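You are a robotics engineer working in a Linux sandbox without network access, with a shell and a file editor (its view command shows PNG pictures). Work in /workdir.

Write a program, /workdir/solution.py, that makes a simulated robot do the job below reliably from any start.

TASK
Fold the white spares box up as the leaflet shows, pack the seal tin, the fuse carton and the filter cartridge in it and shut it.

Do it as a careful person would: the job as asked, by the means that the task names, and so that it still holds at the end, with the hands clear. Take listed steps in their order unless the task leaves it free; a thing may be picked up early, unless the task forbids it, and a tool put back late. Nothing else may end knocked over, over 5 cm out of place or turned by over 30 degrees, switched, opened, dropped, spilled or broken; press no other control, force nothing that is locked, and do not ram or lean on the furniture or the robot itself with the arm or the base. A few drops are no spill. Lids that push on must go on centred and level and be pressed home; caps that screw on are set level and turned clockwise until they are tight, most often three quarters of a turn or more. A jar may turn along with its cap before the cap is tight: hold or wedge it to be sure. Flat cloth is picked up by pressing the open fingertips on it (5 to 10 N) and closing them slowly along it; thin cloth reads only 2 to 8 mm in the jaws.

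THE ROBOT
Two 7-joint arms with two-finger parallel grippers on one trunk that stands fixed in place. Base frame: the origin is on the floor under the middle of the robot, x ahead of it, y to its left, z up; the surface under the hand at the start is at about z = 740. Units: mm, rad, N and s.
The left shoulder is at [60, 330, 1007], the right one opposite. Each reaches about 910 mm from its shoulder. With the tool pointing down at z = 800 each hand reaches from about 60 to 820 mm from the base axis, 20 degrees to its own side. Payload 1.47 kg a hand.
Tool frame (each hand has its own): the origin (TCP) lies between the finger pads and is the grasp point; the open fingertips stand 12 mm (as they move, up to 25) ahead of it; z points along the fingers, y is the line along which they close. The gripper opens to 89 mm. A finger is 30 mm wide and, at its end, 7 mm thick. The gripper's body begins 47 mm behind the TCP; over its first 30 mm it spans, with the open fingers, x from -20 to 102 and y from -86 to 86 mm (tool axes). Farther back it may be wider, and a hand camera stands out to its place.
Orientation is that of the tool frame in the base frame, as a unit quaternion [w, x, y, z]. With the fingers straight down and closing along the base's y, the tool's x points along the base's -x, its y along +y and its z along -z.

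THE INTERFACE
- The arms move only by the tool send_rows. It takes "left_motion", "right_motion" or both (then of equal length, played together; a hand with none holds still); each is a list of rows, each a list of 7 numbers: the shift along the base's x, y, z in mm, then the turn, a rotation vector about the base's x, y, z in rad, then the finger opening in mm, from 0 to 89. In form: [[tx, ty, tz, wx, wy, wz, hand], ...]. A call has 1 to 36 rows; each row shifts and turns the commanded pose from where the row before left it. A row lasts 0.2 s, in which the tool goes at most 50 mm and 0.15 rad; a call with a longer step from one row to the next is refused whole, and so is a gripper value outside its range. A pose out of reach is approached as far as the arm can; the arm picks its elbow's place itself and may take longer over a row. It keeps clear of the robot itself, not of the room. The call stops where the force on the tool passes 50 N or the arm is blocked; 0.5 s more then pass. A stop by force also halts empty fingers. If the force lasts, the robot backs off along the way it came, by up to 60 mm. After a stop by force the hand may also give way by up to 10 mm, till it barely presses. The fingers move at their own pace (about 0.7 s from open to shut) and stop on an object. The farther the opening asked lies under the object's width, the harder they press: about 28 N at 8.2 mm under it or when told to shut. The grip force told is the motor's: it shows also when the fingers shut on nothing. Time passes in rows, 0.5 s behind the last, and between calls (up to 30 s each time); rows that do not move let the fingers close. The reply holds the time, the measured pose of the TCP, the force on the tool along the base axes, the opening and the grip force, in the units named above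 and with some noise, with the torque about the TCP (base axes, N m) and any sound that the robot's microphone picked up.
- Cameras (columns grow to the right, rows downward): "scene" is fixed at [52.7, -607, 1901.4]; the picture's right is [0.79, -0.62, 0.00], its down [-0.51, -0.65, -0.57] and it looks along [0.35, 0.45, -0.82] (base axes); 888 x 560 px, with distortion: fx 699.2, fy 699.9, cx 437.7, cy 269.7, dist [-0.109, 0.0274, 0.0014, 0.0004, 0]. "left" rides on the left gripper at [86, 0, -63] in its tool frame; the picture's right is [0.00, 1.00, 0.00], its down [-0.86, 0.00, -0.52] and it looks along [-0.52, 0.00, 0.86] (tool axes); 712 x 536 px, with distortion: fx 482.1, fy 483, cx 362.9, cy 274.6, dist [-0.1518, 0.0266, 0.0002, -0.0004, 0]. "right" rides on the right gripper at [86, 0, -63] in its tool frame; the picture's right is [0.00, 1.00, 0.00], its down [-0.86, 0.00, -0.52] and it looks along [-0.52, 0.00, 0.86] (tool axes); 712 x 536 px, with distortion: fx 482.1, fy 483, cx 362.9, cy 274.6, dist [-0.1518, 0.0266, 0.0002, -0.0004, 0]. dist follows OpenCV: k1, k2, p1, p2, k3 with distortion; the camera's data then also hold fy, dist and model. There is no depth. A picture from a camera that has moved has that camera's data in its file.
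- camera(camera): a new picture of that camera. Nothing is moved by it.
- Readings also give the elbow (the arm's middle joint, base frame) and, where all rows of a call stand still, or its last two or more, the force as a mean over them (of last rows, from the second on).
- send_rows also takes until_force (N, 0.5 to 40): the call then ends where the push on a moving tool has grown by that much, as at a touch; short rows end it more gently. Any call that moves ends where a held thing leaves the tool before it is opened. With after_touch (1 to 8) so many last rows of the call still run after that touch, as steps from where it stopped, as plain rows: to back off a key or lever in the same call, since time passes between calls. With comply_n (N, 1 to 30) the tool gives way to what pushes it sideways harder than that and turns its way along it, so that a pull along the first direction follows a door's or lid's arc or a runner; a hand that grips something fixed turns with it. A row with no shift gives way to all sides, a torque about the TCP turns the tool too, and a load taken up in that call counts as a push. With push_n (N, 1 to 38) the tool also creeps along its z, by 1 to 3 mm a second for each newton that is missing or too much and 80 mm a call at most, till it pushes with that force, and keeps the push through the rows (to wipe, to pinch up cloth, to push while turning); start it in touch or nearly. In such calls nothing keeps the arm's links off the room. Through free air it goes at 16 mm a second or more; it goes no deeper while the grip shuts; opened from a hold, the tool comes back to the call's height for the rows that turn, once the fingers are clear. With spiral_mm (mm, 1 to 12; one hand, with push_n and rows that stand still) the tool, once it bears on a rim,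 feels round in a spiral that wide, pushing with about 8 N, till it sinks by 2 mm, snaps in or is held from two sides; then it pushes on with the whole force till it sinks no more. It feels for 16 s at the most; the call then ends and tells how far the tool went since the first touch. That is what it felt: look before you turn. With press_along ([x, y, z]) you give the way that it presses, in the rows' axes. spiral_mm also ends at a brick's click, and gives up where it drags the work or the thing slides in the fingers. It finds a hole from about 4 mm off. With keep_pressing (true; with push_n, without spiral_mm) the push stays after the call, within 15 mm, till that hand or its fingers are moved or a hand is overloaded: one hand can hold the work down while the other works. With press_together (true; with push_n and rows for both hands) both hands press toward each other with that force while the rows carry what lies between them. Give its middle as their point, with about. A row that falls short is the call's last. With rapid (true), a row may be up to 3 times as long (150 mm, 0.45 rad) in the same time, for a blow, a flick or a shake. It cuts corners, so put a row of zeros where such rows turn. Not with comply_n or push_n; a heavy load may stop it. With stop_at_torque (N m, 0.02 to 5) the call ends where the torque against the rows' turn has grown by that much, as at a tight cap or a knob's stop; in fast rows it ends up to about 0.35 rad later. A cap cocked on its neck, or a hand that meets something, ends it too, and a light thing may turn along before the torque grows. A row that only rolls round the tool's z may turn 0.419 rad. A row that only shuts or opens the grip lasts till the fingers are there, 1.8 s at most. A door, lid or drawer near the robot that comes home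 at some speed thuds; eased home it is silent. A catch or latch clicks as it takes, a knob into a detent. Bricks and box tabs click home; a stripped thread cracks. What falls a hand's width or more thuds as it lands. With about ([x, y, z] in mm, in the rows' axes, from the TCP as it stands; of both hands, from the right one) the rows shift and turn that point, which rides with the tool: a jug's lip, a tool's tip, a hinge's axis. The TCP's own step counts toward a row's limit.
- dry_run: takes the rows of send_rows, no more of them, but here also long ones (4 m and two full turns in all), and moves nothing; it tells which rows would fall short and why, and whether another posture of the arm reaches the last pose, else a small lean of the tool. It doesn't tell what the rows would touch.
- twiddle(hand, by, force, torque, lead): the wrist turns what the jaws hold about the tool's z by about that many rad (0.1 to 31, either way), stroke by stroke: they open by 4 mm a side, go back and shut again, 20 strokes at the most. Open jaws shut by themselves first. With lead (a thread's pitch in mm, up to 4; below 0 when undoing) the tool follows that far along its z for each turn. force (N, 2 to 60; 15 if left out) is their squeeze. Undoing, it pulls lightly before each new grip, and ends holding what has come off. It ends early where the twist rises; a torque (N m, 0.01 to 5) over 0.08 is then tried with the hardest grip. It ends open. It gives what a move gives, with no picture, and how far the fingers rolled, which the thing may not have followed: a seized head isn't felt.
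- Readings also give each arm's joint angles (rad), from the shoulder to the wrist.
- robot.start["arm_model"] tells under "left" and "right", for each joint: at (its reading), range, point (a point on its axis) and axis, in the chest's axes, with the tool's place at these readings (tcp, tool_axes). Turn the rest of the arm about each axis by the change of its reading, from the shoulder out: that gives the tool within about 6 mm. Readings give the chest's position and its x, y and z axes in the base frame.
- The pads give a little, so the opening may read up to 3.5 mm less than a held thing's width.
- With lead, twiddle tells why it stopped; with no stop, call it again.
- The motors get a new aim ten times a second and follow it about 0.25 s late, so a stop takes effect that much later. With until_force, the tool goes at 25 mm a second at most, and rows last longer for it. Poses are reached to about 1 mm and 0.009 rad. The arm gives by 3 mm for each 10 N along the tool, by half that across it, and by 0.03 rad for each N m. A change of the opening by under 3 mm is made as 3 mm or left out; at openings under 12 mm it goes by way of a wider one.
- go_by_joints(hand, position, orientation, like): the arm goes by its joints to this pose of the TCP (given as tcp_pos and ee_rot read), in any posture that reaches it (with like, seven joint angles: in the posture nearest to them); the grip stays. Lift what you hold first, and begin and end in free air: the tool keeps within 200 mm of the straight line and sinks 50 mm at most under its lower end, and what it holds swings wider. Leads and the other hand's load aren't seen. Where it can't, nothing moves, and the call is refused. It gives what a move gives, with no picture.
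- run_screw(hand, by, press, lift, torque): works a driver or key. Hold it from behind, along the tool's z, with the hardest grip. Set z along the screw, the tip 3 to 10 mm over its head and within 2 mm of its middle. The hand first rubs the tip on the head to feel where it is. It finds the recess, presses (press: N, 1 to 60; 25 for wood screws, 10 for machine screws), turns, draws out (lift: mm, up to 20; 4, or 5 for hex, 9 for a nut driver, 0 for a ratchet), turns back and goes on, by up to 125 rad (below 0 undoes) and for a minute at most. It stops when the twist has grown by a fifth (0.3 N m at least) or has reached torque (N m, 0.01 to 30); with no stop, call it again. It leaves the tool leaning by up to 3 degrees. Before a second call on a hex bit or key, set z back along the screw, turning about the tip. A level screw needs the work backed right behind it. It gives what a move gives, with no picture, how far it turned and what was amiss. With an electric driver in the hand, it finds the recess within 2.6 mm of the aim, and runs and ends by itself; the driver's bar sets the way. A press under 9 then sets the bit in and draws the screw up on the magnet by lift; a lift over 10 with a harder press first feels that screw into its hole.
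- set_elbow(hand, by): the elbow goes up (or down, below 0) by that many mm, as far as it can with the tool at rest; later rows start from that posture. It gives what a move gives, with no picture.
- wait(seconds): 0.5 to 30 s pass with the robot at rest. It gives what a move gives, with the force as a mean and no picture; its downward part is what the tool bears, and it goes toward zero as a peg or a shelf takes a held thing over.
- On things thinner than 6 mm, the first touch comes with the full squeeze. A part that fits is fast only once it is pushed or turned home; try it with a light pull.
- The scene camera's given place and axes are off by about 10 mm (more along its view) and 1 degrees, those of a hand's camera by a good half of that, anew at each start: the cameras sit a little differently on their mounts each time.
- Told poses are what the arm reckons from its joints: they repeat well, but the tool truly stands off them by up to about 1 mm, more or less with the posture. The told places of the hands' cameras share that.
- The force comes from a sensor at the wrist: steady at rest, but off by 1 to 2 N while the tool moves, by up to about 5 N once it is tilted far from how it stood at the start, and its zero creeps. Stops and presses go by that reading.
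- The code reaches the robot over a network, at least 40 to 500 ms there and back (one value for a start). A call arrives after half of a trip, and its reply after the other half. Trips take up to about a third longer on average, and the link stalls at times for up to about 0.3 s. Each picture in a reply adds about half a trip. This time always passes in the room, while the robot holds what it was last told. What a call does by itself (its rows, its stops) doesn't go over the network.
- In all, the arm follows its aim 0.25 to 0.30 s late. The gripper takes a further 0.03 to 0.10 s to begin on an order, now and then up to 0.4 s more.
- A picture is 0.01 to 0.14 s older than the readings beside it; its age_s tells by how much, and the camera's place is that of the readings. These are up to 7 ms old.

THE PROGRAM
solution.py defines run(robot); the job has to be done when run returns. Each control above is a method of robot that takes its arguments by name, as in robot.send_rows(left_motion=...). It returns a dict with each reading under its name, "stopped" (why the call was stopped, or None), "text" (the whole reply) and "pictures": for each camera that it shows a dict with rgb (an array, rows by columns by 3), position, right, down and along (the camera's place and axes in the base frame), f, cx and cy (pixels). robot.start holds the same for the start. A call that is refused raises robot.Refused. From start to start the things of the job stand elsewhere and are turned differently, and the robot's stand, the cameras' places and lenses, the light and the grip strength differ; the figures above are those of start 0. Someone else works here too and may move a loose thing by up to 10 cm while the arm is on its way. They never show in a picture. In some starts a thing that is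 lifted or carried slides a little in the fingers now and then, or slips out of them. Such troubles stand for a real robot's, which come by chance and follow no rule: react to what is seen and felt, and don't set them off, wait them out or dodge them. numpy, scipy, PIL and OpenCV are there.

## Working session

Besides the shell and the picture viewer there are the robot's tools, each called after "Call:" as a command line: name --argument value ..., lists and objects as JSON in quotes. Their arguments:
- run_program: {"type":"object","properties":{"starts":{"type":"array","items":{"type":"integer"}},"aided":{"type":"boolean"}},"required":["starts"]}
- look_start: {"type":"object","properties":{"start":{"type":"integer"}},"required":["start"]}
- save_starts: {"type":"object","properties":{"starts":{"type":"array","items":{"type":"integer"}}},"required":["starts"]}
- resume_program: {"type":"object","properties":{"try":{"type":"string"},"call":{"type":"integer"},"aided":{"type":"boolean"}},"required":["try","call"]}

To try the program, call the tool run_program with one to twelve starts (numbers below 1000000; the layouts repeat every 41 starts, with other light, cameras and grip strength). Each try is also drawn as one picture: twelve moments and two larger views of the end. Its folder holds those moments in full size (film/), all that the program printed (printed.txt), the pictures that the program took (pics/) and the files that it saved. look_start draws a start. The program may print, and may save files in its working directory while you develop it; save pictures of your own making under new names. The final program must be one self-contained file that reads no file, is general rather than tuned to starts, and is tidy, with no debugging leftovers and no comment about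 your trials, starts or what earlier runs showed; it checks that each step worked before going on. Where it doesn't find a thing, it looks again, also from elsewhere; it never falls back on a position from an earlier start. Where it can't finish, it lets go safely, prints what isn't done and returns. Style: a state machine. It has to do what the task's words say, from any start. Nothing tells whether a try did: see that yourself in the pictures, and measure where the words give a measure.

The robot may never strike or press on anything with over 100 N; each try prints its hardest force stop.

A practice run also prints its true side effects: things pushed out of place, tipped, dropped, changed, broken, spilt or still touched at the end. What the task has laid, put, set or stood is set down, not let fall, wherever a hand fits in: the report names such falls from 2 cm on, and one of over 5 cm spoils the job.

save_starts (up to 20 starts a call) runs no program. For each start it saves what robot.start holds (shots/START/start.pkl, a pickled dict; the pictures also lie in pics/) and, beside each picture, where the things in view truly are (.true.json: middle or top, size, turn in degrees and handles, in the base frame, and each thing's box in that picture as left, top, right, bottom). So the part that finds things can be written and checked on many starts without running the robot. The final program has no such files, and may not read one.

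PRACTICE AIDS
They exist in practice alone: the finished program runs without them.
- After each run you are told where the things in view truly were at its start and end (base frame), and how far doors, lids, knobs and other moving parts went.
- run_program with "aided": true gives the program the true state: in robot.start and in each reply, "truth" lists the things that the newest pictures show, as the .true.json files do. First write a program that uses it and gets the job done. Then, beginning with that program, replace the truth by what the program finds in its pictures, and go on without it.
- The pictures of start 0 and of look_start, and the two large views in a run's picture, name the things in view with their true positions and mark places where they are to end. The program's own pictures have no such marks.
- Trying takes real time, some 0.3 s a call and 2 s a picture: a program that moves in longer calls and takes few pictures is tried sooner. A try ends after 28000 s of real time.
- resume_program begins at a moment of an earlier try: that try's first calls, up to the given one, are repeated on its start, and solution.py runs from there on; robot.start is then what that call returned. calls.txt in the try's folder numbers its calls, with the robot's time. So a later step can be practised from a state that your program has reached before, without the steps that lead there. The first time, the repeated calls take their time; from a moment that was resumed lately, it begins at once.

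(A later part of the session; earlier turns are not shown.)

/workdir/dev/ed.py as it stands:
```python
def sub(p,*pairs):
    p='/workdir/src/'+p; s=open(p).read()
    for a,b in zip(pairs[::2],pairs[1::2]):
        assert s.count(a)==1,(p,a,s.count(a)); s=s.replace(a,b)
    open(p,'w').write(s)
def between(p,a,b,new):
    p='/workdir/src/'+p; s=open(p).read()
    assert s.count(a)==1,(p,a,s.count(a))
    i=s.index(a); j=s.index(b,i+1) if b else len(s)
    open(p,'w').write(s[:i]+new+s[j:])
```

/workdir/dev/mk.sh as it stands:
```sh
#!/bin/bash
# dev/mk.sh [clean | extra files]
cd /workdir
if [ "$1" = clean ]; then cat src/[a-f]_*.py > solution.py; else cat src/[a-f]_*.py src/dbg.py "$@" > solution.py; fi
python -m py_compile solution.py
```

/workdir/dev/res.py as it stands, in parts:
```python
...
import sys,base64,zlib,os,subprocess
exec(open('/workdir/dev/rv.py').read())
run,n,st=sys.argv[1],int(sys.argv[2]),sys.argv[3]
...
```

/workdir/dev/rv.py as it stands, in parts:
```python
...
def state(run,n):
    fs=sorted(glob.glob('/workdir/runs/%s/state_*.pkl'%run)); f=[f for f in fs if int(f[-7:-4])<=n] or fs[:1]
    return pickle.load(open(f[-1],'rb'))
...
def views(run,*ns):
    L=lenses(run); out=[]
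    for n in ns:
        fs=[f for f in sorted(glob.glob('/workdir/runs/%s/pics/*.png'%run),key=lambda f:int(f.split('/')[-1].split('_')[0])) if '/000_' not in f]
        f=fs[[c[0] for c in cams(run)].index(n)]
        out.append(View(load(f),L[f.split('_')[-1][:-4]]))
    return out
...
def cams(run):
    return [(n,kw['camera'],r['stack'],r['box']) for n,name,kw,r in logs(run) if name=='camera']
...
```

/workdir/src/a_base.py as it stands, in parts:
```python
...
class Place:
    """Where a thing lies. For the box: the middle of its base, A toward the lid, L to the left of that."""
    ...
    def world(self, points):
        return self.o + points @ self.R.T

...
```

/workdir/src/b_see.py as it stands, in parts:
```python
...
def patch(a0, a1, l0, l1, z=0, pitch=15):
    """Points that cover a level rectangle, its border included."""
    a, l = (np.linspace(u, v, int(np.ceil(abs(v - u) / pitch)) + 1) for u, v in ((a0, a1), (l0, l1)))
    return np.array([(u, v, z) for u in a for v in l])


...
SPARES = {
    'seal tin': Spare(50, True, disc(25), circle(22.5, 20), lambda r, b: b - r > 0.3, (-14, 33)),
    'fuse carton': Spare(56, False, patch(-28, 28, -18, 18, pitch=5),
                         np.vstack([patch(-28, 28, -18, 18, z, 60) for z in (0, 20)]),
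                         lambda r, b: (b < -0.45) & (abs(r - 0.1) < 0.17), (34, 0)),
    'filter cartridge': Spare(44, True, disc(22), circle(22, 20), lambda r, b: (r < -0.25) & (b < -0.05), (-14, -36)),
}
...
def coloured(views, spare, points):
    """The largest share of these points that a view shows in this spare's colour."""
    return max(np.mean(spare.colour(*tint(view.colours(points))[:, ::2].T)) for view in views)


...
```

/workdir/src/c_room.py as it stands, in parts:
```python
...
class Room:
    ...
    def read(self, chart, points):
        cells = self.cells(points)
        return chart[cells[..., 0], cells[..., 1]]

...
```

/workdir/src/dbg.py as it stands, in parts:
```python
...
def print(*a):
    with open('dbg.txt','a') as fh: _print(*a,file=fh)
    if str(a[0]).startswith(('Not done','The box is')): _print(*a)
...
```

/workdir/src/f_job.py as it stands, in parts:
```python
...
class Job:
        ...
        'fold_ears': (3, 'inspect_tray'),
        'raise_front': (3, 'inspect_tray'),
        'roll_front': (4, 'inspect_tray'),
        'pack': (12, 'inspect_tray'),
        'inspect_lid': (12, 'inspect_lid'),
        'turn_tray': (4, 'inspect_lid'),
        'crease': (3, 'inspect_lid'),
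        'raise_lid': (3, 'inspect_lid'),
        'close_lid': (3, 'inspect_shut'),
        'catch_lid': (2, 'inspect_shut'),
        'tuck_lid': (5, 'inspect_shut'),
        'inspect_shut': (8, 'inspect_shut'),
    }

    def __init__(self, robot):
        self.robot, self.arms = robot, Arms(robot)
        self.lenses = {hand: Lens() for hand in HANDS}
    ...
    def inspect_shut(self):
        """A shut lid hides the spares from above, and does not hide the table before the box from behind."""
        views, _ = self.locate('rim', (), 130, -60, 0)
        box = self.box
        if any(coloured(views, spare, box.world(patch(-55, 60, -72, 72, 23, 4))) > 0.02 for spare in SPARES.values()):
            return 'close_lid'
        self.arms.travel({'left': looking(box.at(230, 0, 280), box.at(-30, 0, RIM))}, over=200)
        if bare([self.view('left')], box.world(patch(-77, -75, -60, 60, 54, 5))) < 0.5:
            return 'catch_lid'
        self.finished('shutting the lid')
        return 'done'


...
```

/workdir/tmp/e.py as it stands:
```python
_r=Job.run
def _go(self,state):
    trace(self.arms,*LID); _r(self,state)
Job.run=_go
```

```bash
cd /workdir && cut -c1-200 runs/061_start2/dbg.txt | sed 's/LLW=\([0-9.]*\) RLW=\([0-9.]*\)/W=\1,\2/' | tail -n +5 | head -40; X="tmp/x.py tmp/e.py" python dev/res.py 059_start4 384 inspect_shut
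```

```text
#5 bring_lid L=5.9 LF=49.4 |l 273.7,1.1,65.7 f=1,0,0 w0.0 |r -71.8,-0.5,50.5 f=2,0,20 w41.1 box 1.2,1.2,0.2 tilt 0 
#6 go L=63.2 LF=49.2 W=89.0,89.6 |l 106.5,0.4,143.3 f=1,1,-1 w0.0 |r -73.5,-2.1,49.7 f=-2,0,20 w41.5 box 2.2,0.2,-0.8 tilt 5 
#7 go BW=31.0 L=36.0 LF=49.2 W=89.0,89.6 |l 128.5,-0.2,10.9 f=1,0,0 w0.0 |r -71.1,-2.2,49.5 f=0,-0,22 w41.5 box 2.2,0.2,-0.8 tilt 0 
#8 go BW=87.8 L=29.3 LF=49.2 W=89.0,89.6 |l 72.5,0.2,34.4 f=3,0,-0 w0.0 |r -72.6,-2.3,49.3 f=-2,0,22 w41.5 box 2.2,0.2,-0.8 tilt 2 
#9 go BW=90.5 L=59.1 LF=48.8 W=89.0,89.5 |l 14.0,-0.4,87.0 f=1,-0,1 w0.0 |r -72.3,-3.0,48.7 f=0,-1,22 w41.5 box 3.2,0.2,-0.8 tilt 1 
#10 go BW=90.4 L=57.7 LF=48.8 W=89.0,89.5 |l 44.9,0.0,66.8 f=0,1,2 w70.7 |r -71.9,-3.1,48.4 f=1,-1,21 w41.5 box 3.2,0.2,-0.8 tilt 0 
close_lid #10 t601  BW=90 FW=90 IW=94 LBE=90 LFE=90 LLW=89 LS=89 lid=58 LF=49 RBE=90 RFE=90 RLW=90 RS=89 WT=86 @459,25,89
#11 release BW=90.5 L=57.6 LF=48.8 W=89.0,89.5 |l 44.9,-0.4,66.6 f=1,1,1 w70.4 |r -83.0,0.5,52.7 f=1,0,0 w39.1 box 3.2,0.2,-0.8 tilt 0 
#12 release BW=90.5 L=57.2 LF=48.8 W=89.0,89.5 |l 45.1,-0.4,67.0 f=1,1,1 w70.4 |r -83.6,-5.4,72.1 f=0,0,0 w39.1 box 3.2,0.2,-0.8 tilt 0 
#13 go BW=90.5 L=57.2 LF=48.8 W=89.0,89.5 |l 45.1,-0.4,66.9 f=1,0,1 w70.4 |r -126.5,-0.2,111.6 f=1,-0,0 w39.1 box 3.2,0.2,-0.8 tilt 0 
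#14 go BW=90.5 L=64.4 LF=48.8 W=89.0,89.5 |l 38.1,-0.5,59.7 f=1,1,1 w70.4 |r -126.4,-0.3,111.7 f=1,-0,0 w39.1 box 0.2,0.2,-0.8 tilt 0 
#15 go BW=85.2 L=71.1 LF=101.3 W=89.0,89.5 |l 40.7,-0.4,58.9 f=4,1,1 w70.0 |r -63.0,-0.4,76.8 f=-3,-0,2 w39.4 box 0.2,0.2,-0.8 tilt 0 
#16 tuck_in BW=86.2 L=79.6 LF=102.5 W=89.0,89.3 |l 39.8,-1.8,47.6 f=3,0,4 w70.4 |r -65.6,-0.3,56.5 f=-2,-1,0 w39.4 box 0.2,0.2,-0.8 tilt 0 
#17 go BW=86.3 L=79.8 LF=93.7 W=89.0,89.3 |l 38.7,-1.4,47.1 f=2,0,3 w70.0 |r -94.4,-0.3,97.3 f=0,0,0 w39.1 box -0.8,0.2,0.2 tilt 0 
#18 go BW=87.2 L=88.8 LF=90.2 W=88.6,88.8 |l 37.5,-0.8,36.9 f=-0,0,3 w70.0 |r -94.3,-0.3,97.0 f=1,-0,0 w39.1 box -1.8,0.2,0.2 tilt 0 
#19 go BW=87.2 L=89.4 LF=89.7 W=88.6,88.8 |l 37.9,-1.0,36.2 f=-1,1,2 w69.7 |r -56.8,-0.4,72.0 f=1,-0,0 w39.1 box -1.8,0.2,0.2 tilt 0 
#20 press_lid BW=87.5 L=92.4 LF=86.2 W=88.6,88.7 |l 38.0,-1.1,35.9 f=0,1,0 w69.4 |r -56.4,-0.8,54.8 f=0,0,3 w39.1 box -1.8,0.2,0.2 tilt 0 
#21 go BW=87.5 L=92.4 LF=86.2 W=88.6,88.7 |l 67.9,-0.1,65.3 f=0,0,-0 w69.4 |r -56.8,-0.7,54.8 f=2,-0,3 w39.4 box -1.8,0.2,0.2 tilt 0 
#22 go BW=87.5 L=92.4 LF=86.2 W=88.6,88.7 |l 67.7,-0.3,65.2 f=0,0,0 w69.4 |r -56.9,-0.6,64.6 f=1,0,0 w39.1 box -1.8,0.2,0.2 tilt 0 
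#23 press_lid BW=87.5 L=92.4 LF=86.2 W=88.6,88.7 |l 108.6,-0.5,195.2 f=0,1,0 w69.4 |r -97.5,-0.2,193.9 f=1,0,0 w39.1 box -1.8,0.2,0.2 tilt 0 
tuck_lid #23 t625  BW=88 lid=92 LF=86 RLW=89 WT=87 @459,20,90
#24 travel BW=87.5 L=92.4 LF=86.2 W=88.5,88.7 |l 53.1,34.5,342.6 f=0,0,0 w88.7 |r -148.1,34.0,349.4 f=0,0,0 w88.7 box -1.8,0.2,0.2 tilt 0 
#25 locate BW=87.5 L=92.4 LF=86.2 W=88.5,88.7 |l 53.1,35.4,342.4 f=0,0,0 w88.7 |r -148.5,34.3,349.0 f=1,0,0 w88.7 box -1.8,0.2,0.2 tilt 0 
#26 locate BW=87.5 L=92.4 LF=86.2 W=88.5,88.7 |l 53.2,35.3,342.4 f=0,1,0 w88.7 |r -147.9,34.3,349.8 f=1,0,0 w88.7 box -1.8,0.2,0.2 tilt 0 
inspect_shut #28 t630 err 1,0,-0.0 LLW=88
#29 travel BW=87.5 L=92.4 LF=86.2 W=88.5,88.7 |l 273.0,-0.3,65.3 f=0,0,0 w0.0 |r -72.2,0.3,72.2 f=1,0,0 w40.1 box -0.4,0.7,0.0 tilt 0 
#30 go BW=87.5 L=92.4 LF=86.2 W=88.5,88.7 |l 272.9,-0.1,65.3 f=0,0,0 w0.0 |r -72.0,-0.0,59.2 f=1,0,0 w40.1 box -0.4,0.7,0.0 tilt 0 
#31 bring_lid BW=87.5 L=92.4 LF=86.3 W=88.5,88.7 |l 273.0,0.1,65.5 f=0,0,0 w0.0 |r -70.6,-2.0,50.9 f=-2,6,21 w41.5 box 0.6,-0.3,0.0 tilt 0 
#32 bring_lid BW=87.5 L=92.4 LF=86.2 W=88.5,88.7 |l 273.0,-0.0,65.4 f=0,0,0 w0.0 |r -71.5,-1.3,50.7 f=0,1,20 w41.1 box 0.6,-0.3,0.0 tilt 0 
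#33 go BW=87.5 L=92.4 LF=86.3 W=88.5,88.7 |l 106.3,0.7,143.9 f=0,1,0 w0.0 |r -71.2,-1.3,50.6 f=-1,2,22 w41.1 box 0.6,-0.3,0.0 tilt 0 
#34 go BW=87.5 L=92.3 LF=86.3 W=88.5,88.7 |l 128.5,-0.1,11.4 f=1,0,0 w0.0 |r -71.3,-1.3,50.6 f=-1,2,22 w41.1 box 0.6,-0.3,0.0 tilt 0 
#35 go BW=87.6 L=92.2 LF=86.4 W=88.5,88.7 |l 73.1,0.1,35.2 f=3,1,0 w0.0 |r -71.3,-1.3,50.6 f=-1,2,22 w41.1 box 0.6,-0.3,0.0 tilt 0 
#36 go BW=87.5 L=92.3 LF=86.3 W=88.5,88.7 |l 14.0,0.3,87.8 f=0,1,0 w0.0 |r -71.3,-1.3,50.5 f=-1,2,22 w41.1 box 0.6,-0.3,0.0 tilt 0 
#37 go BW=87.5 L=92.3 LF=86.3 W=88.5,88.7 |l 46.2,0.5,66.5 f=0,0,0 w70.4 |r -71.3,-1.4,50.5 f=-1,2,22 w41.1 box 0.6,-0.3,0.0 tilt 0 
close_lid #37 t657  LBE=89 RBE=89 @460,21,90
#38 release BW=87.5 L=92.3 LF=86.3 W=88.5,88.7 |l 46.1,0.1,66.6 f=0,0,-0 w70.4 |r -83.3,1.4,54.0 f=1,0,0 w40.1 box 0.6,-0.3,0.0 tilt 0 
#39 release BW=87.5 L=92.3 LF=86.3 W=88.5,88.7 |l 46.1,0.2,66.6 f=0,0,-0 w70.4 |r -84.1,-4.7,71.9 f=0,1,0 w40.1 box 0.6,-0.3,0.0 tilt 0 
#40 go BW=87.5 L=92.3 LF=86.3 W=88.5,88.6 |l 46.1,0.2,66.6 f=0,0,-0 w70.4 |r -126.6,0.4,112.4 f=1,0,0 w40.1 box 0.6,-0.3,0.0 tilt 0 
#41 go BW=87.5 L=92.3 LF=86.3 W=88.5,88.6 |l 39.5,0.1,59.8 f=1,0,0 w70.4 |r -126.3,0.4,112.6 f=1,0,0 w40.1 box -0.4,-0.3,0.0 tilt 0 
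#42 go BW=87.5 L=92.3 LF=86.3 W=88.5,88.6 |l 39.6,0.6,59.0 f=0,0,0 w70.4 |r -62.0,0.3,76.9 f=1,0,0 w40.1 box -0.4,-0.3,0.0 tilt 0 
```

```bash
cd /workdir && python - <<'E'
exec(open('/workdir/dev/rv.py').read())
run='061_start2'; c=cams(run); print([x[0] for x in c])
V=views(run,c[0][0],c[1][0]); box=Place(*state(run,28)['box'])
for n,s in SPARES.items(): print(n,coloured(V,s,box.world(patch(-55,60,-72,72,23,4))))
exec(open('/workdir/dev/ed.py').read())
sub('f_job.py','''        if any(coloured(views, spare, box.world(patch(-55, 60, -72, 72, 23, 4))) > 0.02 for spare in SPARES.values()):
            return 'close_lid\'''','''        inside = box.world(patch(-55, 60, -70, 70, 23, 4))
        if any(coloured(views, SPARES[name], inside) > 0.025 for name in ('fuse carton', 'filter cartridge')):
            return 'close_lid\'''')
E
X="tmp/x.py tmp/e.py" python dev/res.py 059_start4 384 inspect_shut
```

```text
[27, 28, 54, 55, 82, 83]
seal tin 0.026126126126126126
fuse carton 0.0
filter cartridge 0.0
```

Call:
resume_program --try "059_start4" --call 384 --aided true

```text
start 4: the program ran to its end; ended at 760 s after 39 calls; force stops 0; side effects: none; picture: runs/062_start4/film.png
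truly, at the start (base frame, mm): white spares box middle [507.0, 108.0, 741.0], turned -108.0 degrees; seal tin middle [595.0, -245.0, 750.0], turned -118.0 degrees; white spares box inside top [508.0, 108.0, 743.0], turned -108.0 degrees; fuse carton middle [344.0, -96.0, 750.0], turned 85.0 degrees; filter cartridge middle [460.0, -141.0, 750.0], turned -129.0 degrees; white spares box right front ear middle [385.0, 35.0, 741.0], turned to -0.0 degrees (shut 90.0, open 0.0); white spares box wall top middle [391.0, 146.0, 741.0], turned to -0.0 degrees (shut 90.0, open 0.0); white spares box front wall middle [419.0, 137.0, 741.0], turned to -0.0 degrees (shut 90.0, open 0.0); white spares box inner wall middle [364.0, 155.0, 741.0], turned to -0.0 degrees (shut 90.0, open 0.0); white spares box right side middle [473.0, 6.0, 741.0], turned to -0.0 degrees (shut 90.0, open 0.0); white spares box left front ear middle [452.0, 239.0, 741.0], turned to -0.0 degrees (shut 90.0, open 0.0); white spares box right back ear middle [561.0, -22.0, 741.0], turned to 0.0 degrees (shut 90.0, open 0.0); white spares box left side middle [540.0, 210.0, 741.0], turned to -0.0 degrees (shut 90.0, open 0.0); white spares box back wall middle [594.0, 80.0, 741.0], turned to -0.0 degrees (shut 90.0, open 0.0); white spares box right lid wing middle [650.0, -39.0, 741.0], turned to 0.0 degrees (shut 90.0, open 0.0); box leaflet middle [821.0, -294.0, 873.0], turned -90.0 degrees
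truly, at the end (base frame, mm): white spares box middle [459.0, -16.0, 741.0], turned -1.0 degrees; knurled piston nut middle [542.0, 463.0, 872.0], turned -90.0 degrees; follower plate middle [542.0, 463.0, 858.0], turned 90.0 degrees; new seal middle [542.0, 463.0, 847.0], turned 90.0 degrees; guide ring middle [542.0, 463.0, 834.0], turned 90.0 degrees; new seal middle [542.0, 463.0, 820.0], turned 90.0 degrees; grease tub middle [282.0, -570.0, 764.0], turned -90.0 degrees; worn seal middle [562.0, 338.0, 745.0], turned 90.0 degrees; scrap tray middle [542.0, 603.0, 754.0], turned -90.0 degrees; care caddy middle [462.0, -695.0, 750.0], turned -90.0 degrees
truly, parts that move: white spares box right front ear turns from 90 (shut) to 0 (open) degrees: -0 at the start, -0 to 90.6 on the way, 89.6 at the end; white spares box wall top turns from 90 (shut) to 0 (open) degrees: -0 at the start, -0 to 80.9 on the way, 80.9 at the end; white spares box front wall turns from 90 (shut) to 0 (open) degrees: -0 at the start, -0 to 90.5 on the way, 89.6 at the end; white spares box inner wall turns from 90 (shut) to 0 (open) degrees: -0 at the start, -0 to 100.3 on the way, 98.9 at the end; white spares box right side turns from 90 (shut) to 0 (open) degrees: -0 at the start, -0 to 89.5 on the way, 89.2 at the end; white spares box left front ear turns from 90 (shut) to 0 (open) degrees: -0 at the start, -0 to 90.8 on the way, 89.6 at the end; white spares box right back ear turns from 90 (shut) to 0 (open) degrees: 0 at the start, 0 to 90 on the way, 89.5 at the end; white spares box left side turns from 90 (shut) to 0 (open) degrees: -0 at the start, -0 to 89.2 on the way, 89.2 at the end
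The box is folded, packed and shut.
```

```bash
cd /workdir && cut -c1-200 runs/062_start4/dbg.txt | sed 's/LLW=\([0-9.]*\) RLW=\([0-9.]*\)/W=\1,\2/' | head -44; dev/mk.sh
```

```text
#1 travel BW=50.2 L=43.8 LF=65.1 W=88.3,89.3 |l 53.0,35.1,342.6 f=0,-0,0 w87.6 |r -148.2,33.7,349.4 f=0,-0,-1 w88.8 box -0.7,1.4,0.6 tilt 0 
#2 locate BW=50.2 L=43.8 LF=65.1 W=88.3,89.3 |l 52.8,35.8,341.9 f=0,-0,0 w87.6 |r -148.2,33.7,349.4 f=0,-1,-1 w88.8 box -0.7,1.4,0.6 tilt 0 
#3 locate BW=50.2 L=43.8 LF=65.1 W=88.3,89.3 |l 52.7,35.8,342.2 f=0,-0,1 w87.6 |r -148.1,33.8,349.3 f=0,-0,-1 w88.8 box -0.7,1.4,0.6 tilt 0 
inspect_shut #5 t697 err 2,-1,-0.6 BW=50 FW=90 IW=100 LBE=86 LFE=90 LLW=88 LS=89 lid=44 LF=65 RBE=86 RLW=89 WT=79 @459,-15,90
#6 travel BW=50.2 L=43.8 LF=65.1 W=88.3,89.3 |l 273.5,0.4,65.0 f=0,0,1 w0.0 |r -71.4,0.2,72.2 f=1,-0,-1 w40.0 box 1.1,1.5,0.6 tilt 0 
#7 go BW=50.2 L=43.8 LF=65.1 W=88.3,89.3 |l 273.7,0.3,65.8 f=0,0,0 w0.0 |r -71.3,-0.1,58.8 f=0,-0,-1 w40.0 box 1.1,1.5,0.6 tilt 0 
#8 bring_lid BW=50.0 L=43.8 LF=65.1 W=88.3,89.3 |l 273.8,0.6,66.0 f=0,0,0 w0.0 |r -69.8,-1.4,50.9 f=-1,5,21 w42.0 box 1.2,0.5,0.6 tilt 0 
#9 bring_lid BW=49.9 L=43.8 LF=65.1 W=88.3,89.3 |l 273.7,0.6,65.9 f=0,0,0 w0.0 |r -70.2,-0.5,50.8 f=-1,3,21 w41.2 box 1.2,0.5,0.6 tilt 0 
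#10 bring_lid BW=49.9 L=43.8 LF=65.1 W=88.3,89.3 |l 273.7,0.5,65.9 f=0,0,0 w0.0 |r -70.4,-0.1,51.0 f=-0,0,20 w41.5 box 1.2,0.5,0.6 tilt 0 
#11 go BW=49.9 L=43.8 LF=65.1 W=88.3,89.3 |l 107.3,0.5,144.0 f=0,-0,0 w0.0 |r -70.5,0.2,50.9 f=-0,1,22 w42.0 box 1.2,0.5,0.6 tilt 0 
#12 go BW=49.9 L=43.8 LF=65.1 W=88.3,89.3 |l 128.4,0.4,11.4 f=-0,-0,0 w0.0 |r -70.5,0.1,50.9 f=-0,1,21 w42.0 box 1.2,0.5,0.6 tilt 0 
#13 go BW=88.9 L=43.1 LF=65.1 W=88.3,89.3 |l 72.2,0.4,35.5 f=3,-0,0 w0.0 |r -70.9,0.1,50.8 f=-2,1,21 w42.0 box 1.2,0.5,0.6 tilt 1 
#14 go BW=87.2 L=61.8 LF=65.1 W=88.3,89.3 |l 14.7,0.1,87.9 f=0,-0,0 w0.0 |r -70.8,0.3,50.6 f=-1,1,21 w42.0 box 1.2,0.5,0.6 tilt 0 
#15 go BW=84.0 L=65.2 LF=64.5 W=88.3,89.3 |l 46.1,-0.0,67.8 f=1,-0,3 w71.2 |r -71.2,0.4,50.5 f=-1,1,21 w42.0 box 1.2,0.5,0.6 tilt 0 
close_lid #15 t724  BW=84 LBE=89 lid=65 LF=64 RBE=89 RS=89 @460,-15,90
#16 release BW=83.9 L=65.2 LF=64.5 W=88.3,89.3 |l 46.6,-0.1,67.6 f=0,-0,3 w70.8 |r -80.5,2.7,49.1 f=0,-0,-1 w39.1 box 1.2,0.5,0.6 tilt 0 
#17 release BW=83.9 L=65.1 LF=64.5 W=88.3,89.3 |l 46.3,-0.0,67.6 f=1,0,3 w70.3 |r -83.3,-5.5,72.7 f=1,0,-0 w39.1 box 1.2,0.5,0.6 tilt 0 
#18 go BW=84.0 L=64.9 LF=64.5 W=88.3,89.3 |l 46.4,-0.2,67.9 f=0,-0,3 w70.8 |r -127.3,-0.2,111.4 f=1,-0,-1 w39.1 box 1.2,0.5,0.6 tilt 0 
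#19 go BW=89.7 L=64.7 LF=64.5 W=88.3,89.3 |l 39.6,0.3,59.1 f=0,0,1 w70.0 |r -127.0,-0.3,111.4 f=1,-0,-1 w39.1 box -1.9,1.5,-0.4 tilt 0 
#20 go BW=84.9 L=70.8 LF=104.3 W=88.3,89.3 |l 40.1,0.0,59.5 f=2,0,0 w70.0 |r -62.4,0.1,76.7 f=-2,-0,-0 w39.1 box -0.9,1.5,-0.4 tilt 0 
#21 tuck_in BW=86.2 L=78.9 LF=104.5 W=88.3,89.3 |l 39.4,-0.5,48.7 f=2,1,5 w71.2 |r -65.1,-0.0,56.6 f=-2,-1,-1 w39.1 box 0.2,0.5,-0.4 tilt 0 
#22 go BW=86.2 L=79.4 LF=93.8 W=88.3,89.3 |l 39.2,-1.0,47.8 f=1,-1,4 w71.2 |r -95.1,-0.1,96.4 f=0,-0,-1 w39.1 box 0.2,0.5,-0.4 tilt 0 
#23 go BW=87.1 L=87.6 LF=91.0 W=88.3,89.1 |l 38.4,-0.7,38.3 f=-0,-1,2 w70.3 |r -94.8,-0.3,96.3 f=-0,-0,-1 w39.1 box -0.8,0.5,-0.4 tilt 0 
#24 go BW=87.2 L=88.4 LF=90.5 W=88.3,89.1 |l 38.3,-0.5,37.3 f=-0,-1,4 w70.8 |r -94.8,-0.3,96.3 f=0,-0,-1 w39.1 box -0.8,0.5,-0.4 tilt 0 
#25 go BW=87.2 L=89.2 LF=89.9 W=88.3,89.1 |l 38.6,-0.1,36.2 f=-1,-1,3 w70.8 |r -57.3,-0.4,71.7 f=0,0,-0 w39.1 box -0.9,1.5,-0.4 tilt 0 
#26 press_lid BW=87.5 L=92.1 LF=86.9 W=88.3,89.0 |l 38.8,0.9,34.9 f=0,0,0 w70.0 |r -57.0,-0.0,55.2 f=-1,1,2 w39.1 box 0.1,1.5,-0.4 tilt 0 
#27 go BW=87.5 L=92.1 LF=86.9 W=88.3,89.0 |l 68.8,0.3,64.7 f=0,-0,0 w70.0 |r -56.9,0.0,55.2 f=-1,0,1 w39.6 box 0.1,1.5,-0.4 tilt 0 
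#28 go BW=87.5 L=92.1 LF=86.9 W=88.3,89.0 |l 68.6,0.4,64.6 f=0,-0,0 w70.0 |r -56.9,-0.1,64.7 f=-0,-0,-1 w39.1 box 0.1,1.5,-0.4 tilt 0 
#29 press_lid BW=87.5 L=92.1 LF=86.9 W=88.3,89.0 |l 108.9,0.9,195.1 f=0,-0,0 w70.0 |r -97.3,0.0,195.0 f=-0,-0,-1 w39.1 box 0.1,1.5,-0.4 tilt 0 
tuck_lid #29 t747  BW=88 IW=99 LBE=90 lid=92 LF=87 RBE=90 WT=81 @459,-16,89
#30 travel BW=87.5 L=92.1 LF=86.9 W=88.3,89.0 |l 52.9,35.8,342.0 f=0,-0,1 w88.8 |r -148.2,34.1,349.6 f=0,-0,-1 w88.8 box 0.1,1.5,-0.4 tilt 0 
#31 locate BW=87.5 L=92.1 LF=86.9 W=88.3,89.0 |l 52.7,35.6,342.1 f=1,-0,0 w88.8 |r -148.1,33.9,349.8 f=0,-0,-1 w88.8 box 0.1,1.5,-0.4 tilt 0 
#32 locate BW=87.5 L=92.1 LF=86.9 W=88.3,89.0 |l 53.1,35.2,342.1 f=1,-0,0 w88.8 |r -147.7,33.6,349.8 f=0,-0,-1 w88.8 box 0.1,1.5,-0.4 tilt 0 
#35 travel BW=87.5 L=92.1 LF=86.9 W=88.3,89.0 |l 148.3,35.2,208.7 f=-0,0,0 w88.8 |r -146.9,31.7,349.8 f=0,-0,-1 w88.8 box 1.2,0.1,-0.2 tilt 0 
inspect_shut #36 t756 err 0,-1,0.2 
#37 travel BW=87.5 L=92.1 LF=86.9 W=88.3,89.0 |l 436.6,88.0,358.9 f=0,-0,0 w88.8 |r -404.3,76.3,359.9 f=0,-0,-0 w88.8 box 1.2,0.1,-0.2 tilt 0 
#38 run BW=87.5 L=92.1 LF=86.9 W=88.3,89.0 |l 436.5,87.9,358.8 f=0,-0,0 w88.8 |r -403.8,76.6,359.4 f=-0,-1,-1 w88.8 box 1.2,0.1,-0.2 tilt 0 
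#39 run BW=87.5 L=92.1 LF=86.9 W=88.3,89.0 |l 436.5,88.1,358.8 f=0,0,0 w88.8 |r -403.3,76.7,359.0 f=0,0,-0 w88.8 box 1.2,0.1,-0.2 tilt 0 
The box is folded, packed and shut.
```

Call:
run_program --starts '[0,1,2,3,5,9]' --aided true

```text
start 0: the program ran to its end; ended at 586 s after 282 calls; force stops 0; side effects: none; picture: runs/063_start0/film.png
truly, at the start (base frame, mm): white spares box middle [449.0, 150.0, 741.0], turned -84.0 degrees; seal tin middle [550.0, -46.0, 750.0], turned 47.0 degrees; white spares box inside top [450.0, 151.0, 743.0], turned -84.0 degrees; fuse carton middle [438.0, -118.0, 750.0], turned -50.0 degrees; filter cartridge middle [510.0, -211.0, 750.0], turned -146.0 degrees; white spares box front wall middle [357.0, 141.0, 741.0], turned to -0.0 degrees (shut 90.0, open 0.0); white spares box left side middle [438.0, 257.0, 741.0], turned to -0.0 degrees (shut 90.0, open 0.0); white spares box back wall middle [540.0, 160.0, 741.0], turned to -0.0 degrees (shut 90.0, open 0.0); white spares box wall top middle [328.0, 138.0, 741.0], turned to -0.0 degrees (shut 90.0, open 0.0); white spares box right side middle [460.0, 44.0, 741.0], turned to -0.0 degrees (shut 90.0, open 0.0); white spares box left front ear middle [346.0, 247.0, 741.0], turned to -0.0 degrees (shut 90.0, open 0.0); white spares box inner wall middle [300.0, 135.0, 741.0], turned to -0.0 degrees (shut 90.0, open 0.0); white spares box right front ear middle [368.0, 35.0, 741.0], turned to -0.0 degrees (shut 90.0, open 0.0); white spares box left back ear middle [529.0, 266.0, 741.0], turned to 0.0 degrees (shut 90.0, open 0.0); white spares box right back ear middle [551.0, 53.0, 741.0], turned to 0.0 degrees (shut 90.0, open 0.0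); white spares box lid middle [627.0, 169.0, 741.0], turned to -0.0 degrees (shut 90.0, open 0.0)
truly, at the end (base frame, mm): white spares box middle [450.0, 152.0, 741.0], turned -84.0 degrees; seal tin middle [439.0, 193.0, 753.0], turned 53.0 degrees; white spares box inside top [452.0, 153.0, 743.0], turned -84.0 degrees; fuse carton middle [455.0, 145.0, 763.0], turned 99.0 degrees; filter cartridge middle [508.0, -212.0, 750.0], turned -144.0 degrees; knurled piston nut middle [492.0, 513.0, 872.0], turned -90.0 degrees; follower plate middle [492.0, 513.0, 858.0], turned 90.0 degrees; new seal middle [492.0, 513.0, 847.0], turned 90.0 degrees; guide ring middle [492.0, 513.0, 834.0], turned 90.0 degrees; new seal middle [492.0, 513.0, 820.0], turned 90.0 degrees; worn seal middle [422.0, 388.0, 745.0], turned 90.0 degrees; grease tub middle [232.0, -520.0, 764.0], turned -90.0 degrees; worn seal middle [512.0, 388.0, 745.0], turned 90.0 degrees; white spares box left side middle [441.0, 234.0, 767.0], turned to 89.0 degrees (shut 90.0, open 0.0); care caddy middle [412.0, -645.0, 750.0], turned -90.0 degrees; white spares box wall top middle [387.0, 146.0, 793.0], turned to 85.0 degrees (shut 90.0, open 0.0)
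truly, parts that move: white spares box front wall turns from 90 (shut) to 0 (open) degrees: -0 at the start, -0.1 to 90.5 on the way, 89.5 at the end; white spares box left side turns from 90 (shut) to 0 (open) degrees: -0 at the start, -0 to 146.7 on the way, 89 at the end; white spares box back wall turns from 90 (shut) to 0 (open) degrees: -0 at the start, -0.3 to 0.6 on the way, 0 at the end; white spares box wall top turns from 90 (shut) to 0 (open) degrees: -0 at the start, -0 to 85 on the way, 85 at the end; white spares box right side turns from 90 (shut) to 0 (open) degrees: -0 at the start, -0 to 145.1 on the way, 89 at the end; white spares box left front ear turns from 90 (shut) to 0 (open) degrees: -0 at the start, -26.6 to 155.8 on the way, 89.6 at the end; white spares box inner wall turns from 90 (shut) to 0 (open) degrees: -0 at the start, -0 to 110.5 on the way, 94.2 at the end; white spares box right front ear turns from 90 (shut) to 0 (open) degrees: -0 at the start, -22.2 to 153.9 on the way, 89.6 at the end
Not done: packing the spares, shutting the lid.

start 1: the program ran to its end; ended at 378 s after 205 calls; force stops 0; side effects: none; picture: runs/063_start1/film.png
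truly, at the start (base frame, mm): white spares box middle [456.0, 159.0, 741.0], turned -104.0 degrees; seal tin middle [355.0, -111.0, 750.0], turned -165.0 degrees; white spares box inside top [457.0, 158.0, 743.0], turned -104.0 degrees; fuse carton middle [629.0, -131.0, 750.0], turned 78.0 degrees; filter cartridge middle [553.0, -98.0, 750.0], turned -35.0 degrees; white spares box front wall middle [366.0, 181.0, 741.0], turned to -0.0 degrees (shut 90.0, open 0.0); white spares box wall top middle [338.0, 188.0, 741.0], turned to -0.0 degrees (shut 90.0, open 0.0); white spares box left front ear middle [392.0, 285.0, 741.0], turned to -0.0 degrees (shut 90.0, open 0.0); white spares box left side middle [482.0, 262.0, 741.0], turned to -0.0 degrees (shut 90.0, open 0.0); white spares box inner wall middle [310.0, 195.0, 741.0], turned to -0.0 degrees (shut 90.0, open 0.0); white spares box right front ear middle [340.0, 77.0, 741.0], turned to -0.0 degrees (shut 90.0, open 0.0); white spares box back wall middle [545.0, 136.0, 741.0], turned to -0.0 degrees (shut 90.0, open 0.0); white spares box right side middle [429.0, 55.0, 741.0], turned to -0.0 degrees (shut 90.0, open 0.0); white spares box left back ear middle [571.0, 240.0, 741.0], turned to 0.0 degrees (shut 90.0, open 0.0); white spares box right back ear middle [518.0, 32.0, 741.0], turned to 0.0 degrees (shut 90.0, open 0.0); white spares box right lid wing middle [609.0, 21.0, 741.0], turned to 0.0 degrees (shut 90.0, open 0.0)
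truly, at the end (base frame, mm): white spares box middle [483.0, 140.0, 742.0], turned -92.0 degrees; seal tin middle [355.0, -111.0, 750.0], turned -165.0 degrees; white spares box inside top [485.0, 140.0, 743.0], turned -92.0 degrees; fuse carton middle [629.0, -131.0, 750.0], turned 78.0 degrees; filter cartridge middle [553.0, -98.0, 750.0], turned -35.0 degrees; knurled piston nut middle [542.0, 563.0, 872.0], turned -90.0 degrees; follower plate middle [542.0, 563.0, 858.0], turned 90.0 degrees; new seal middle [542.0, 563.0, 847.0], turned 90.0 degrees; guide ring middle [542.0, 563.0, 834.0], turned 90.0 degrees; grease tub middle [282.0, -470.0, 764.0], turned -90.0 degrees; new seal middle [542.0, 563.0, 820.0], turned 90.0 degrees; worn seal middle [472.0, 438.0, 745.0], turned 90.0 degrees; care caddy middle [462.0, -595.0, 750.0], turned -90.0 degrees; oil bottle middle [282.0, -618.0, 785.0], turned -90.0 degrees; white spares box left front ear middle [417.0, 202.0, 773.0], turned to 80.6 degrees (shut 90.0, open 0.0); white spares box left side middle [486.0, 227.0, 767.0], turned to 77.4 degrees (shut 90.0, open 0.0)
truly, parts that move: white spares box front wall turns from 90 (shut) to 0 (open) degrees: -0 at the start, -0.1 to -0 on the way, -0 at the end; white spares box wall top turns from 90 (shut) to 0 (open) degrees: -0 at the start, -0.1 to 0.2 on the way, 0 at the end; white spares box left front ear turns from 90 (shut) to 0 (open) degrees: -0 at the start, -22.9 to 154.4 on the way, 80.6 at the end; white spares box left side turns from 90 (shut) to 0 (open) degrees: -0 at the start, -0 to 145.4 on the way, 77.4 at the end; white spares box inner wall turns from 90 (shut) to 0 (open) degrees: -0 at the start, -0.1 to 0.1 on the way,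 0.1 at the end; white spares box right front ear turns from 90 (shut) to 0 (open) degrees: -0 at the start, -22.7 to 154.4 on the way, 80.8 at the end; white spares box back wall turns from 90 (shut) to 0 (open) degrees: -0 at the start, -0 to 0.2 on the way, 0 at the end; white spares box right side turns from 90 (shut) to 0 (open) degrees: -0 at the start, -0.1 to 145.4 on the way, 77.2 at the end
Not done: folding the box, packing the spares, shutting the lid.

start 2: the program ran to its end; ended at 585 s after 312 calls; force stops 0; side effects: none; picture: runs/063_start2/film.png
truly, at the start (base frame, mm): white spares box middle [550.0, 147.0, 741.0], turned -99.0 degrees; seal tin middle [473.0, -130.0, 750.0], turned -126.0 degrees; white spares box inside top [551.0, 147.0, 743.0], turned -99.0 degrees; fuse carton middle [432.0, -51.0, 750.0], turned -22.0 degrees; filter cartridge middle [560.0, -172.0, 750.0], turned -38.0 degrees; white spares box front wall middle [459.0, 161.0, 741.0], turned to -0.0 degrees (shut 90.0, open 0.0); white spares box wall top middle [430.0, 165.0, 741.0], turned to -0.0 degrees (shut 90.0, open 0.0); white spares box inner wall middle [402.0, 170.0, 741.0], turned to -0.0 degrees (shut 90.0, open 0.0); white spares box right front ear middle [442.0, 55.0, 741.0], turned to -0.0 degrees (shut 90.0, open 0.0); white spares box left front ear middle [475.0, 267.0, 741.0], turned to -0.0 degrees (shut 90.0, open 0.0); white spares box right side middle [534.0, 41.0, 741.0], turned to -0.0 degrees (shut 90.0, open 0.0); white spares box left side middle [566.0, 253.0, 741.0], turned to -0.0 degrees (shut 90.0, open 0.0); white spares box back wall middle [641.0, 133.0, 741.0], turned to -0.0 degrees (shut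 90.0, open 0.0); white spares box right back ear middle [624.0, 27.0, 741.0], turned to 0.0 degrees (shut 90.0, open 0.0); white spares box left back ear middle [657.0, 239.0, 741.0], turned to 0.0 degrees (shut 90.0, open 0.0); worn seal middle [422.0, 388.0, 745.0], turned 90.0 degrees
truly, at the end (base frame, mm): white spares box middle [460.0, 21.0, 741.0], turned 0.0 degrees; knurled piston nut middle [492.0, 513.0, 872.0], turned -90.0 degrees; follower plate middle [492.0, 513.0, 858.0], turned 90.0 degrees; new seal middle [492.0, 513.0, 847.0], turned 90.0 degrees; guide ring middle [492.0, 513.0, 834.0], turned 90.0 degrees; new seal middle [492.0, 513.0, 820.0], turned 90.0 degrees; grease tub middle [232.0, -520.0, 764.0], turned -90.0 degrees; worn seal middle [512.0, 388.0, 745.0], turned 90.0 degrees; care caddy middle [412.0, -645.0, 750.0], turned -90.0 degrees; oil bottle middle [232.0, -668.0, 785.0], turned -90.0 degrees; scrap tray middle [492.0, 653.0, 754.0], turned -90.0 degrees
truly, parts that move: white spares box front wall turns from 90 (shut) to 0 (open) degrees: -0 at the start, -0.1 to 90.5 on the way, 89.5 at the end; white spares box wall top turns from 90 (shut) to 0 (open) degrees: -0 at the start, -0 to 97.5 on the way, 85.5 at the end; white spares box inner wall turns from 90 (shut) to 0 (open) degrees: -0 at the start, -0 to 109.2 on the way, 95 at the end; white spares box right front ear turns from 90 (shut) to 0 (open) degrees: -0 at the start, -20.6 to 155.7 on the way, 89.6 at the end; white spares box left front ear turns from 90 (shut) to 0 (open) degrees: -0 at the start, -27.7 to 153.6 on the way, 89.6 at the end; white spares box right side turns from 90 (shut) to 0 (open) degrees: -0 at the start, -0.1 to 144.6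 on the way, 89.2 at the end; white spares box left side turns from 90 (shut) to 0 (open) degrees: -0 at the start, -0 to 146.9 on the way, 89.2 at the end; white spares box back wall turns from 90 (shut) to 0 (open) degrees: -0 at the start, -0.3 to 90.5 on the way, 87.5 at the end
The box is folded, packed and shut.

start 3: the program ran to its end; ended at 178 s after 71 calls; force stops 0; side effects: none; picture: runs/063_start3/film.png
truly, at the start (base frame, mm): white spares box middle [635.0, 233.0, 741.0], turned 113.0 degrees; seal tin middle [485.0, -15.0, 750.0], turned -65.0 degrees; white spares box inside top [633.0, 233.0, 743.0], turned 113.0 degrees; fuse carton middle [530.0, -113.0, 750.0], turned -30.0 degrees; filter cartridge middle [660.0, -119.0, 750.0], turned -80.0 degrees; white spares box right lid wing middle [430.0, 251.0, 741.0], turned to 0.0 degrees (shut 90.0, open 0.0); white spares box lid middle [470.0, 164.0, 741.0], turned to -0.0 degrees (shut 90.0, open 0.0); white spares box lid flap middle [394.0, 132.0, 741.0], turned to 0.0 degrees (shut 90.0, open 0.0); white spares box right back ear middle [509.0, 297.0, 741.0], turned to 0.0 degrees (shut 90.0, open 0.0); white spares box back wall middle [550.0, 198.0, 741.0], turned to -0.0 degrees (shut 90.0, open 0.0); white spares box left lid wing middle [504.0, 74.0, 741.0], turned to 0.0 degrees (shut 90.0, open 0.0); white spares box right side middle [593.0, 332.0, 741.0], turned to -0.0 degrees (shut 90.0, open 0.0); worn seal middle [522.0, 438.0, 745.0], turned 90.0 degrees; white spares box left back ear middle [592.0, 99.0, 741.0], turned to 0.0 degrees (shut 90.0, open 0.0); knurled piston nut middle [592.0, 563.0, 872.0], turned -90.0 degrees; follower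 plate middle [592.0, 563.0, 858.0], turned 90.0 degrees
truly, at the end (base frame, mm): white spares box middle [635.0, 233.0, 741.0], turned 113.0 degrees; seal tin middle [437.0, -100.0, 750.0], turned -64.0 degrees; white spares box inside top [633.0, 233.0, 743.0], turned 113.0 degrees; fuse carton middle [530.0, -113.0, 750.0], turned -30.0 degrees; filter cartridge middle [660.0, -119.0, 750.0], turned -80.0 degrees; grease tub middle [332.0, -470.0, 764.0], turned -90.0 degrees; oil bottle middle [332.0, -618.0, 785.0], turned -90.0 degrees; white spares box right lid wing middle [430.0, 251.0, 741.0], turned to 0.0 degrees (shut 90.0, open 0.0); care caddy middle [512.0, -595.0, 750.0], turned -90.0 degrees; white spares box right back ear middle [509.0, 297.0, 741.0], turned to 0.0 degrees (shut 90.0, open 0.0); white spares box right side middle [593.0, 332.0, 741.0], turned to -0.0 degrees (shut 90.0, open 0.0)
truly, parts that move: white spares box right lid wing turns from 90 (shut) to 0 (open) degrees: 0 at the start, 0 to 0 on the way, 0 at the end; white spares box lid turns from 90 (shut) to 0 (open) degrees: -0 at the start, -0 to -0 on the way, -0 at the end; white spares box lid flap turns from 90 (shut) to 0 (open) degrees: 0 at the start, 0 to 0 on the way, 0 at the end; white spares box right back ear turns from 90 (shut) to 0 (open) degrees: 0 at the start, 0 to 0 on the way, 0 at the end; white spares box back wall turns from 90 (shut) to 0 (open) degrees: -0 at the start, -0 to -0 on the way, -0 at the end; white spares box left lid wing turns from 90 (shut) to 0 (open) degrees: 0 at the start, 0 to 0 on the way, 0 at the end; white spares box right side turns from 90 (shut) to 0 (open) degrees: -0 at the start, -0 to -0 on the way, -0 at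 the end; white spares box left back ear turns from 90 (shut) to 0 (open) degrees: 0 at the start, 0 to 0 on the way, 0 at the end
Not done: folding the box, packing the spares, shutting the lid.

start 5: the program ran to its end; ended at 689 s after 349 calls; force stops 0; side effects: none; picture: runs/063_start5/film.png
truly, at the start (base frame, mm): white spares box middle [455.0, 99.0, 741.0], turned -98.0 degrees; seal tin middle [652.0, -258.0, 750.0], turned 94.0 degrees; white spares box inside top [457.0, 99.0, 743.0], turned -98.0 degrees; fuse carton middle [421.0, -93.0, 750.0], turned 115.0 degrees; filter cartridge middle [389.0, -227.0, 750.0], turned 43.0 degrees; white spares box left side middle [470.0, 205.0, 741.0], turned to -0.0 degrees (shut 90.0, open 0.0); white spares box left front ear middle [378.0, 217.0, 741.0], turned to -0.0 degrees (shut 90.0, open 0.0); white spares box left back ear middle [561.0, 193.0, 741.0], turned to 0.0 degrees (shut 90.0, open 0.0); white spares box front wall middle [364.0, 111.0, 741.0], turned to -0.0 degrees (shut 90.0, open 0.0); white spares box back wall middle [547.0, 87.0, 741.0], turned to -0.0 degrees (shut 90.0, open 0.0); white spares box wall top middle [335.0, 115.0, 741.0], turned to -0.0 degrees (shut 90.0, open 0.0); worn seal middle [472.0, 338.0, 745.0], turned 90.0 degrees; white spares box inner wall middle [307.0, 119.0, 741.0], turned to -0.0 degrees (shut 90.0, open 0.0); worn seal middle [562.0, 338.0, 745.0], turned 90.0 degrees; white spares box right side middle [441.0, -7.0, 741.0], turned to -0.0 degrees (shut 90.0, open 0.0); white spares box left lid wing middle [649.0, 169.0, 741.0], turned to 0.0 degrees (shut 90.0, open 0.0)
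truly, at the end (base frame, mm): white spares box middle [456.0, -9.0, 741.0], turned 0.0 degrees; knurled piston nut middle [542.0, 463.0, 872.0], turned -90.0 degrees; follower plate middle [542.0, 463.0, 858.0], turned 90.0 degrees; new seal middle [542.0, 463.0, 847.0], turned 90.0 degrees; guide ring middle [542.0, 463.0, 834.0], turned 90.0 degrees; new seal middle [542.0, 463.0, 820.0], turned 90.0 degrees; worn seal middle [472.0, 338.0, 745.0], turned 90.0 degrees; grease tub middle [282.0, -570.0, 764.0], turned -90.0 degrees; worn seal middle [562.0, 338.0, 745.0], turned 90.0 degrees; care caddy middle [462.0, -695.0, 750.0], turned -90.0 degrees; scrap tray middle [542.0, 603.0, 754.0], turned -90.0 degrees
truly, parts that move: white spares box left side turns from 90 (shut) to 0 (open) degrees: -0 at the start, -0 to 146 on the way, 89.3 at the end; white spares box left front ear turns from 90 (shut) to 0 (open) degrees: -0 at the start, -24.4 to 156.4 on the way, 89.6 at the end; white spares box left back ear turns from 90 (shut) to 0 (open) degrees: 0 at the start, -24.4 to 155.3 on the way, 89.5 at the end; white spares box front wall turns from 90 (shut) to 0 (open) degrees: -0 at the start, -0.1 to 90.5 on the way, 89.5 at the end; white spares box back wall turns from 90 (shut) to 0 (open) degrees: -0 at the start, -0.4 to 90.5 on the way, 87.5 at the end; white spares box wall top turns from 90 (shut) to 0 (open) degrees: -0 at the start, -0.1 to 94 on the way, 86.4 at the end; white spares box inner wall turns from 90 (shut) to 0 (open) degrees: -0 at the start, -0 to 109.8 on the way, 94.1 at the end; white spares box right side turns from 90 (shut) to 0 (open) degrees: -0 at the start, -0 to 145 on the way, 89.2 at the end
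The box is folded, packed and shut.

start 9: the program ran to its end; ended at 768 s after 371 calls; force stops 0; side effects: none; picture: runs/063_start9/film.png
truly, at the start (base frame, mm): white spares box middle [577.0, -41.0, 741.0], turned -44.0 degrees; seal tin middle [455.0, -256.0, 750.0], turned -28.0 degrees; white spares box inside top [578.0, -40.0, 743.0], turned -44.0 degrees; fuse carton middle [724.0, -211.0, 750.0], turned -118.0 degrees; filter cartridge middle [690.0, -294.0, 750.0], turned 34.0 degrees; white spares box left front ear middle [436.0, -32.0, 741.0], turned to -0.0 degrees (shut 90.0, open 0.0); white spares box left side middle [500.0, 34.0, 741.0], turned to -0.0 degrees (shut 90.0, open 0.0); white spares box inner wall middle [472.0, -148.0, 741.0], turned to -0.0 degrees (shut 90.0, open 0.0); white spares box left back ear middle [565.0, 99.0, 741.0], turned to 0.0 degrees (shut 90.0, open 0.0); white spares box wall top middle [492.0, -128.0, 741.0], turned to -0.0 degrees (shut 90.0, open 0.0); white spares box front wall middle [512.0, -107.0, 741.0], turned to -0.0 degrees (shut 90.0, open 0.0); white spares box right front ear middle [589.0, -182.0, 741.0], turned to -0.0 degrees (shut 90.0, open 0.0); worn seal middle [522.0, 288.0, 745.0], turned 90.0 degrees; white spares box left lid wing middle [636.0, 156.0, 741.0], turned to 0.0 degrees (shut 90.0, open 0.0); white spares box back wall middle [642.0, 25.0, 741.0], turned to -0.0 degrees (shut 90.0, open 0.0); knurled piston nut middle [592.0, 413.0, 872.0], turned -90.0 degrees
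truly, at the end (base frame, mm): white spares box middle [483.0, -49.0, 741.0], turned 0.0 degrees; seal tin middle [449.0, -65.0, 753.0], turned 63.0 degrees; white spares box inside top [483.0, -48.0, 743.0], turned 0.0 degrees; fuse carton middle [482.0, -17.0, 753.0], turned -180.0 degrees; filter cartridge middle [518.0, -65.0, 753.0], turned -155.0 degrees; knurled piston nut middle [592.0, 413.0, 872.0], turned -90.0 degrees; follower plate middle [592.0, 413.0, 858.0], turned 90.0 degrees; new seal middle [592.0, 413.0, 847.0], turned 90.0 degrees; guide ring middle [592.0, 413.0, 834.0], turned 90.0 degrees; new seal middle [592.0, 413.0, 820.0], turned 90.0 degrees; grease tub middle [332.0, -620.0, 764.0], turned -90.0 degrees; worn seal middle [522.0, 288.0, 745.0], turned 90.0 degrees; white spares box lid flap middle [481.0, 205.0, 757.0], turned to 48.3 degrees (shut 90.0, open 0.0); scrap tray middle [592.0, 553.0, 754.0], turned -90.0 degrees
truly, parts that move: white spares box left front ear turns from 90 (shut) to 0 (open) degrees: -0 at the start, -21.4 to 154.5 on the way, 89.6 at the end; white spares box left side turns from 90 (shut) to 0 (open) degrees: -0 at the start, -0.1 to 144.9 on the way, 88.9 at the end; white spares box inner wall turns from 90 (shut) to 0 (open) degrees: -0 at the start, -0 to 129.9 on the way, 96.2 at the end; white spares box left back ear turns from 90 (shut) to 0 (open) degrees: 0 at the start, -21.4 to 153.7 on the way, 79.3 at the end; white spares box wall top turns from 90 (shut) to 0 (open) degrees: -0 at the start, -0 to 87.8 on the way, 82.9 at the end; white spares box front wall turns from 90 (shut) to 0 (open) degrees: -0 at the start, -0.1 to 90.7 on the way, 89.5 at the end; white spares box right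 front ear turns from 90 (shut) to 0 (open) degrees: -0 at the start, -25.6 to 155.1 on the way, 89.6 at the end; white spares box left lid wing turns from 90 (shut) to 0 (open) degrees: 0 at the start, 0 to 0.5 on the way, 0.4 at the end
Not done: shutting the lid.
```

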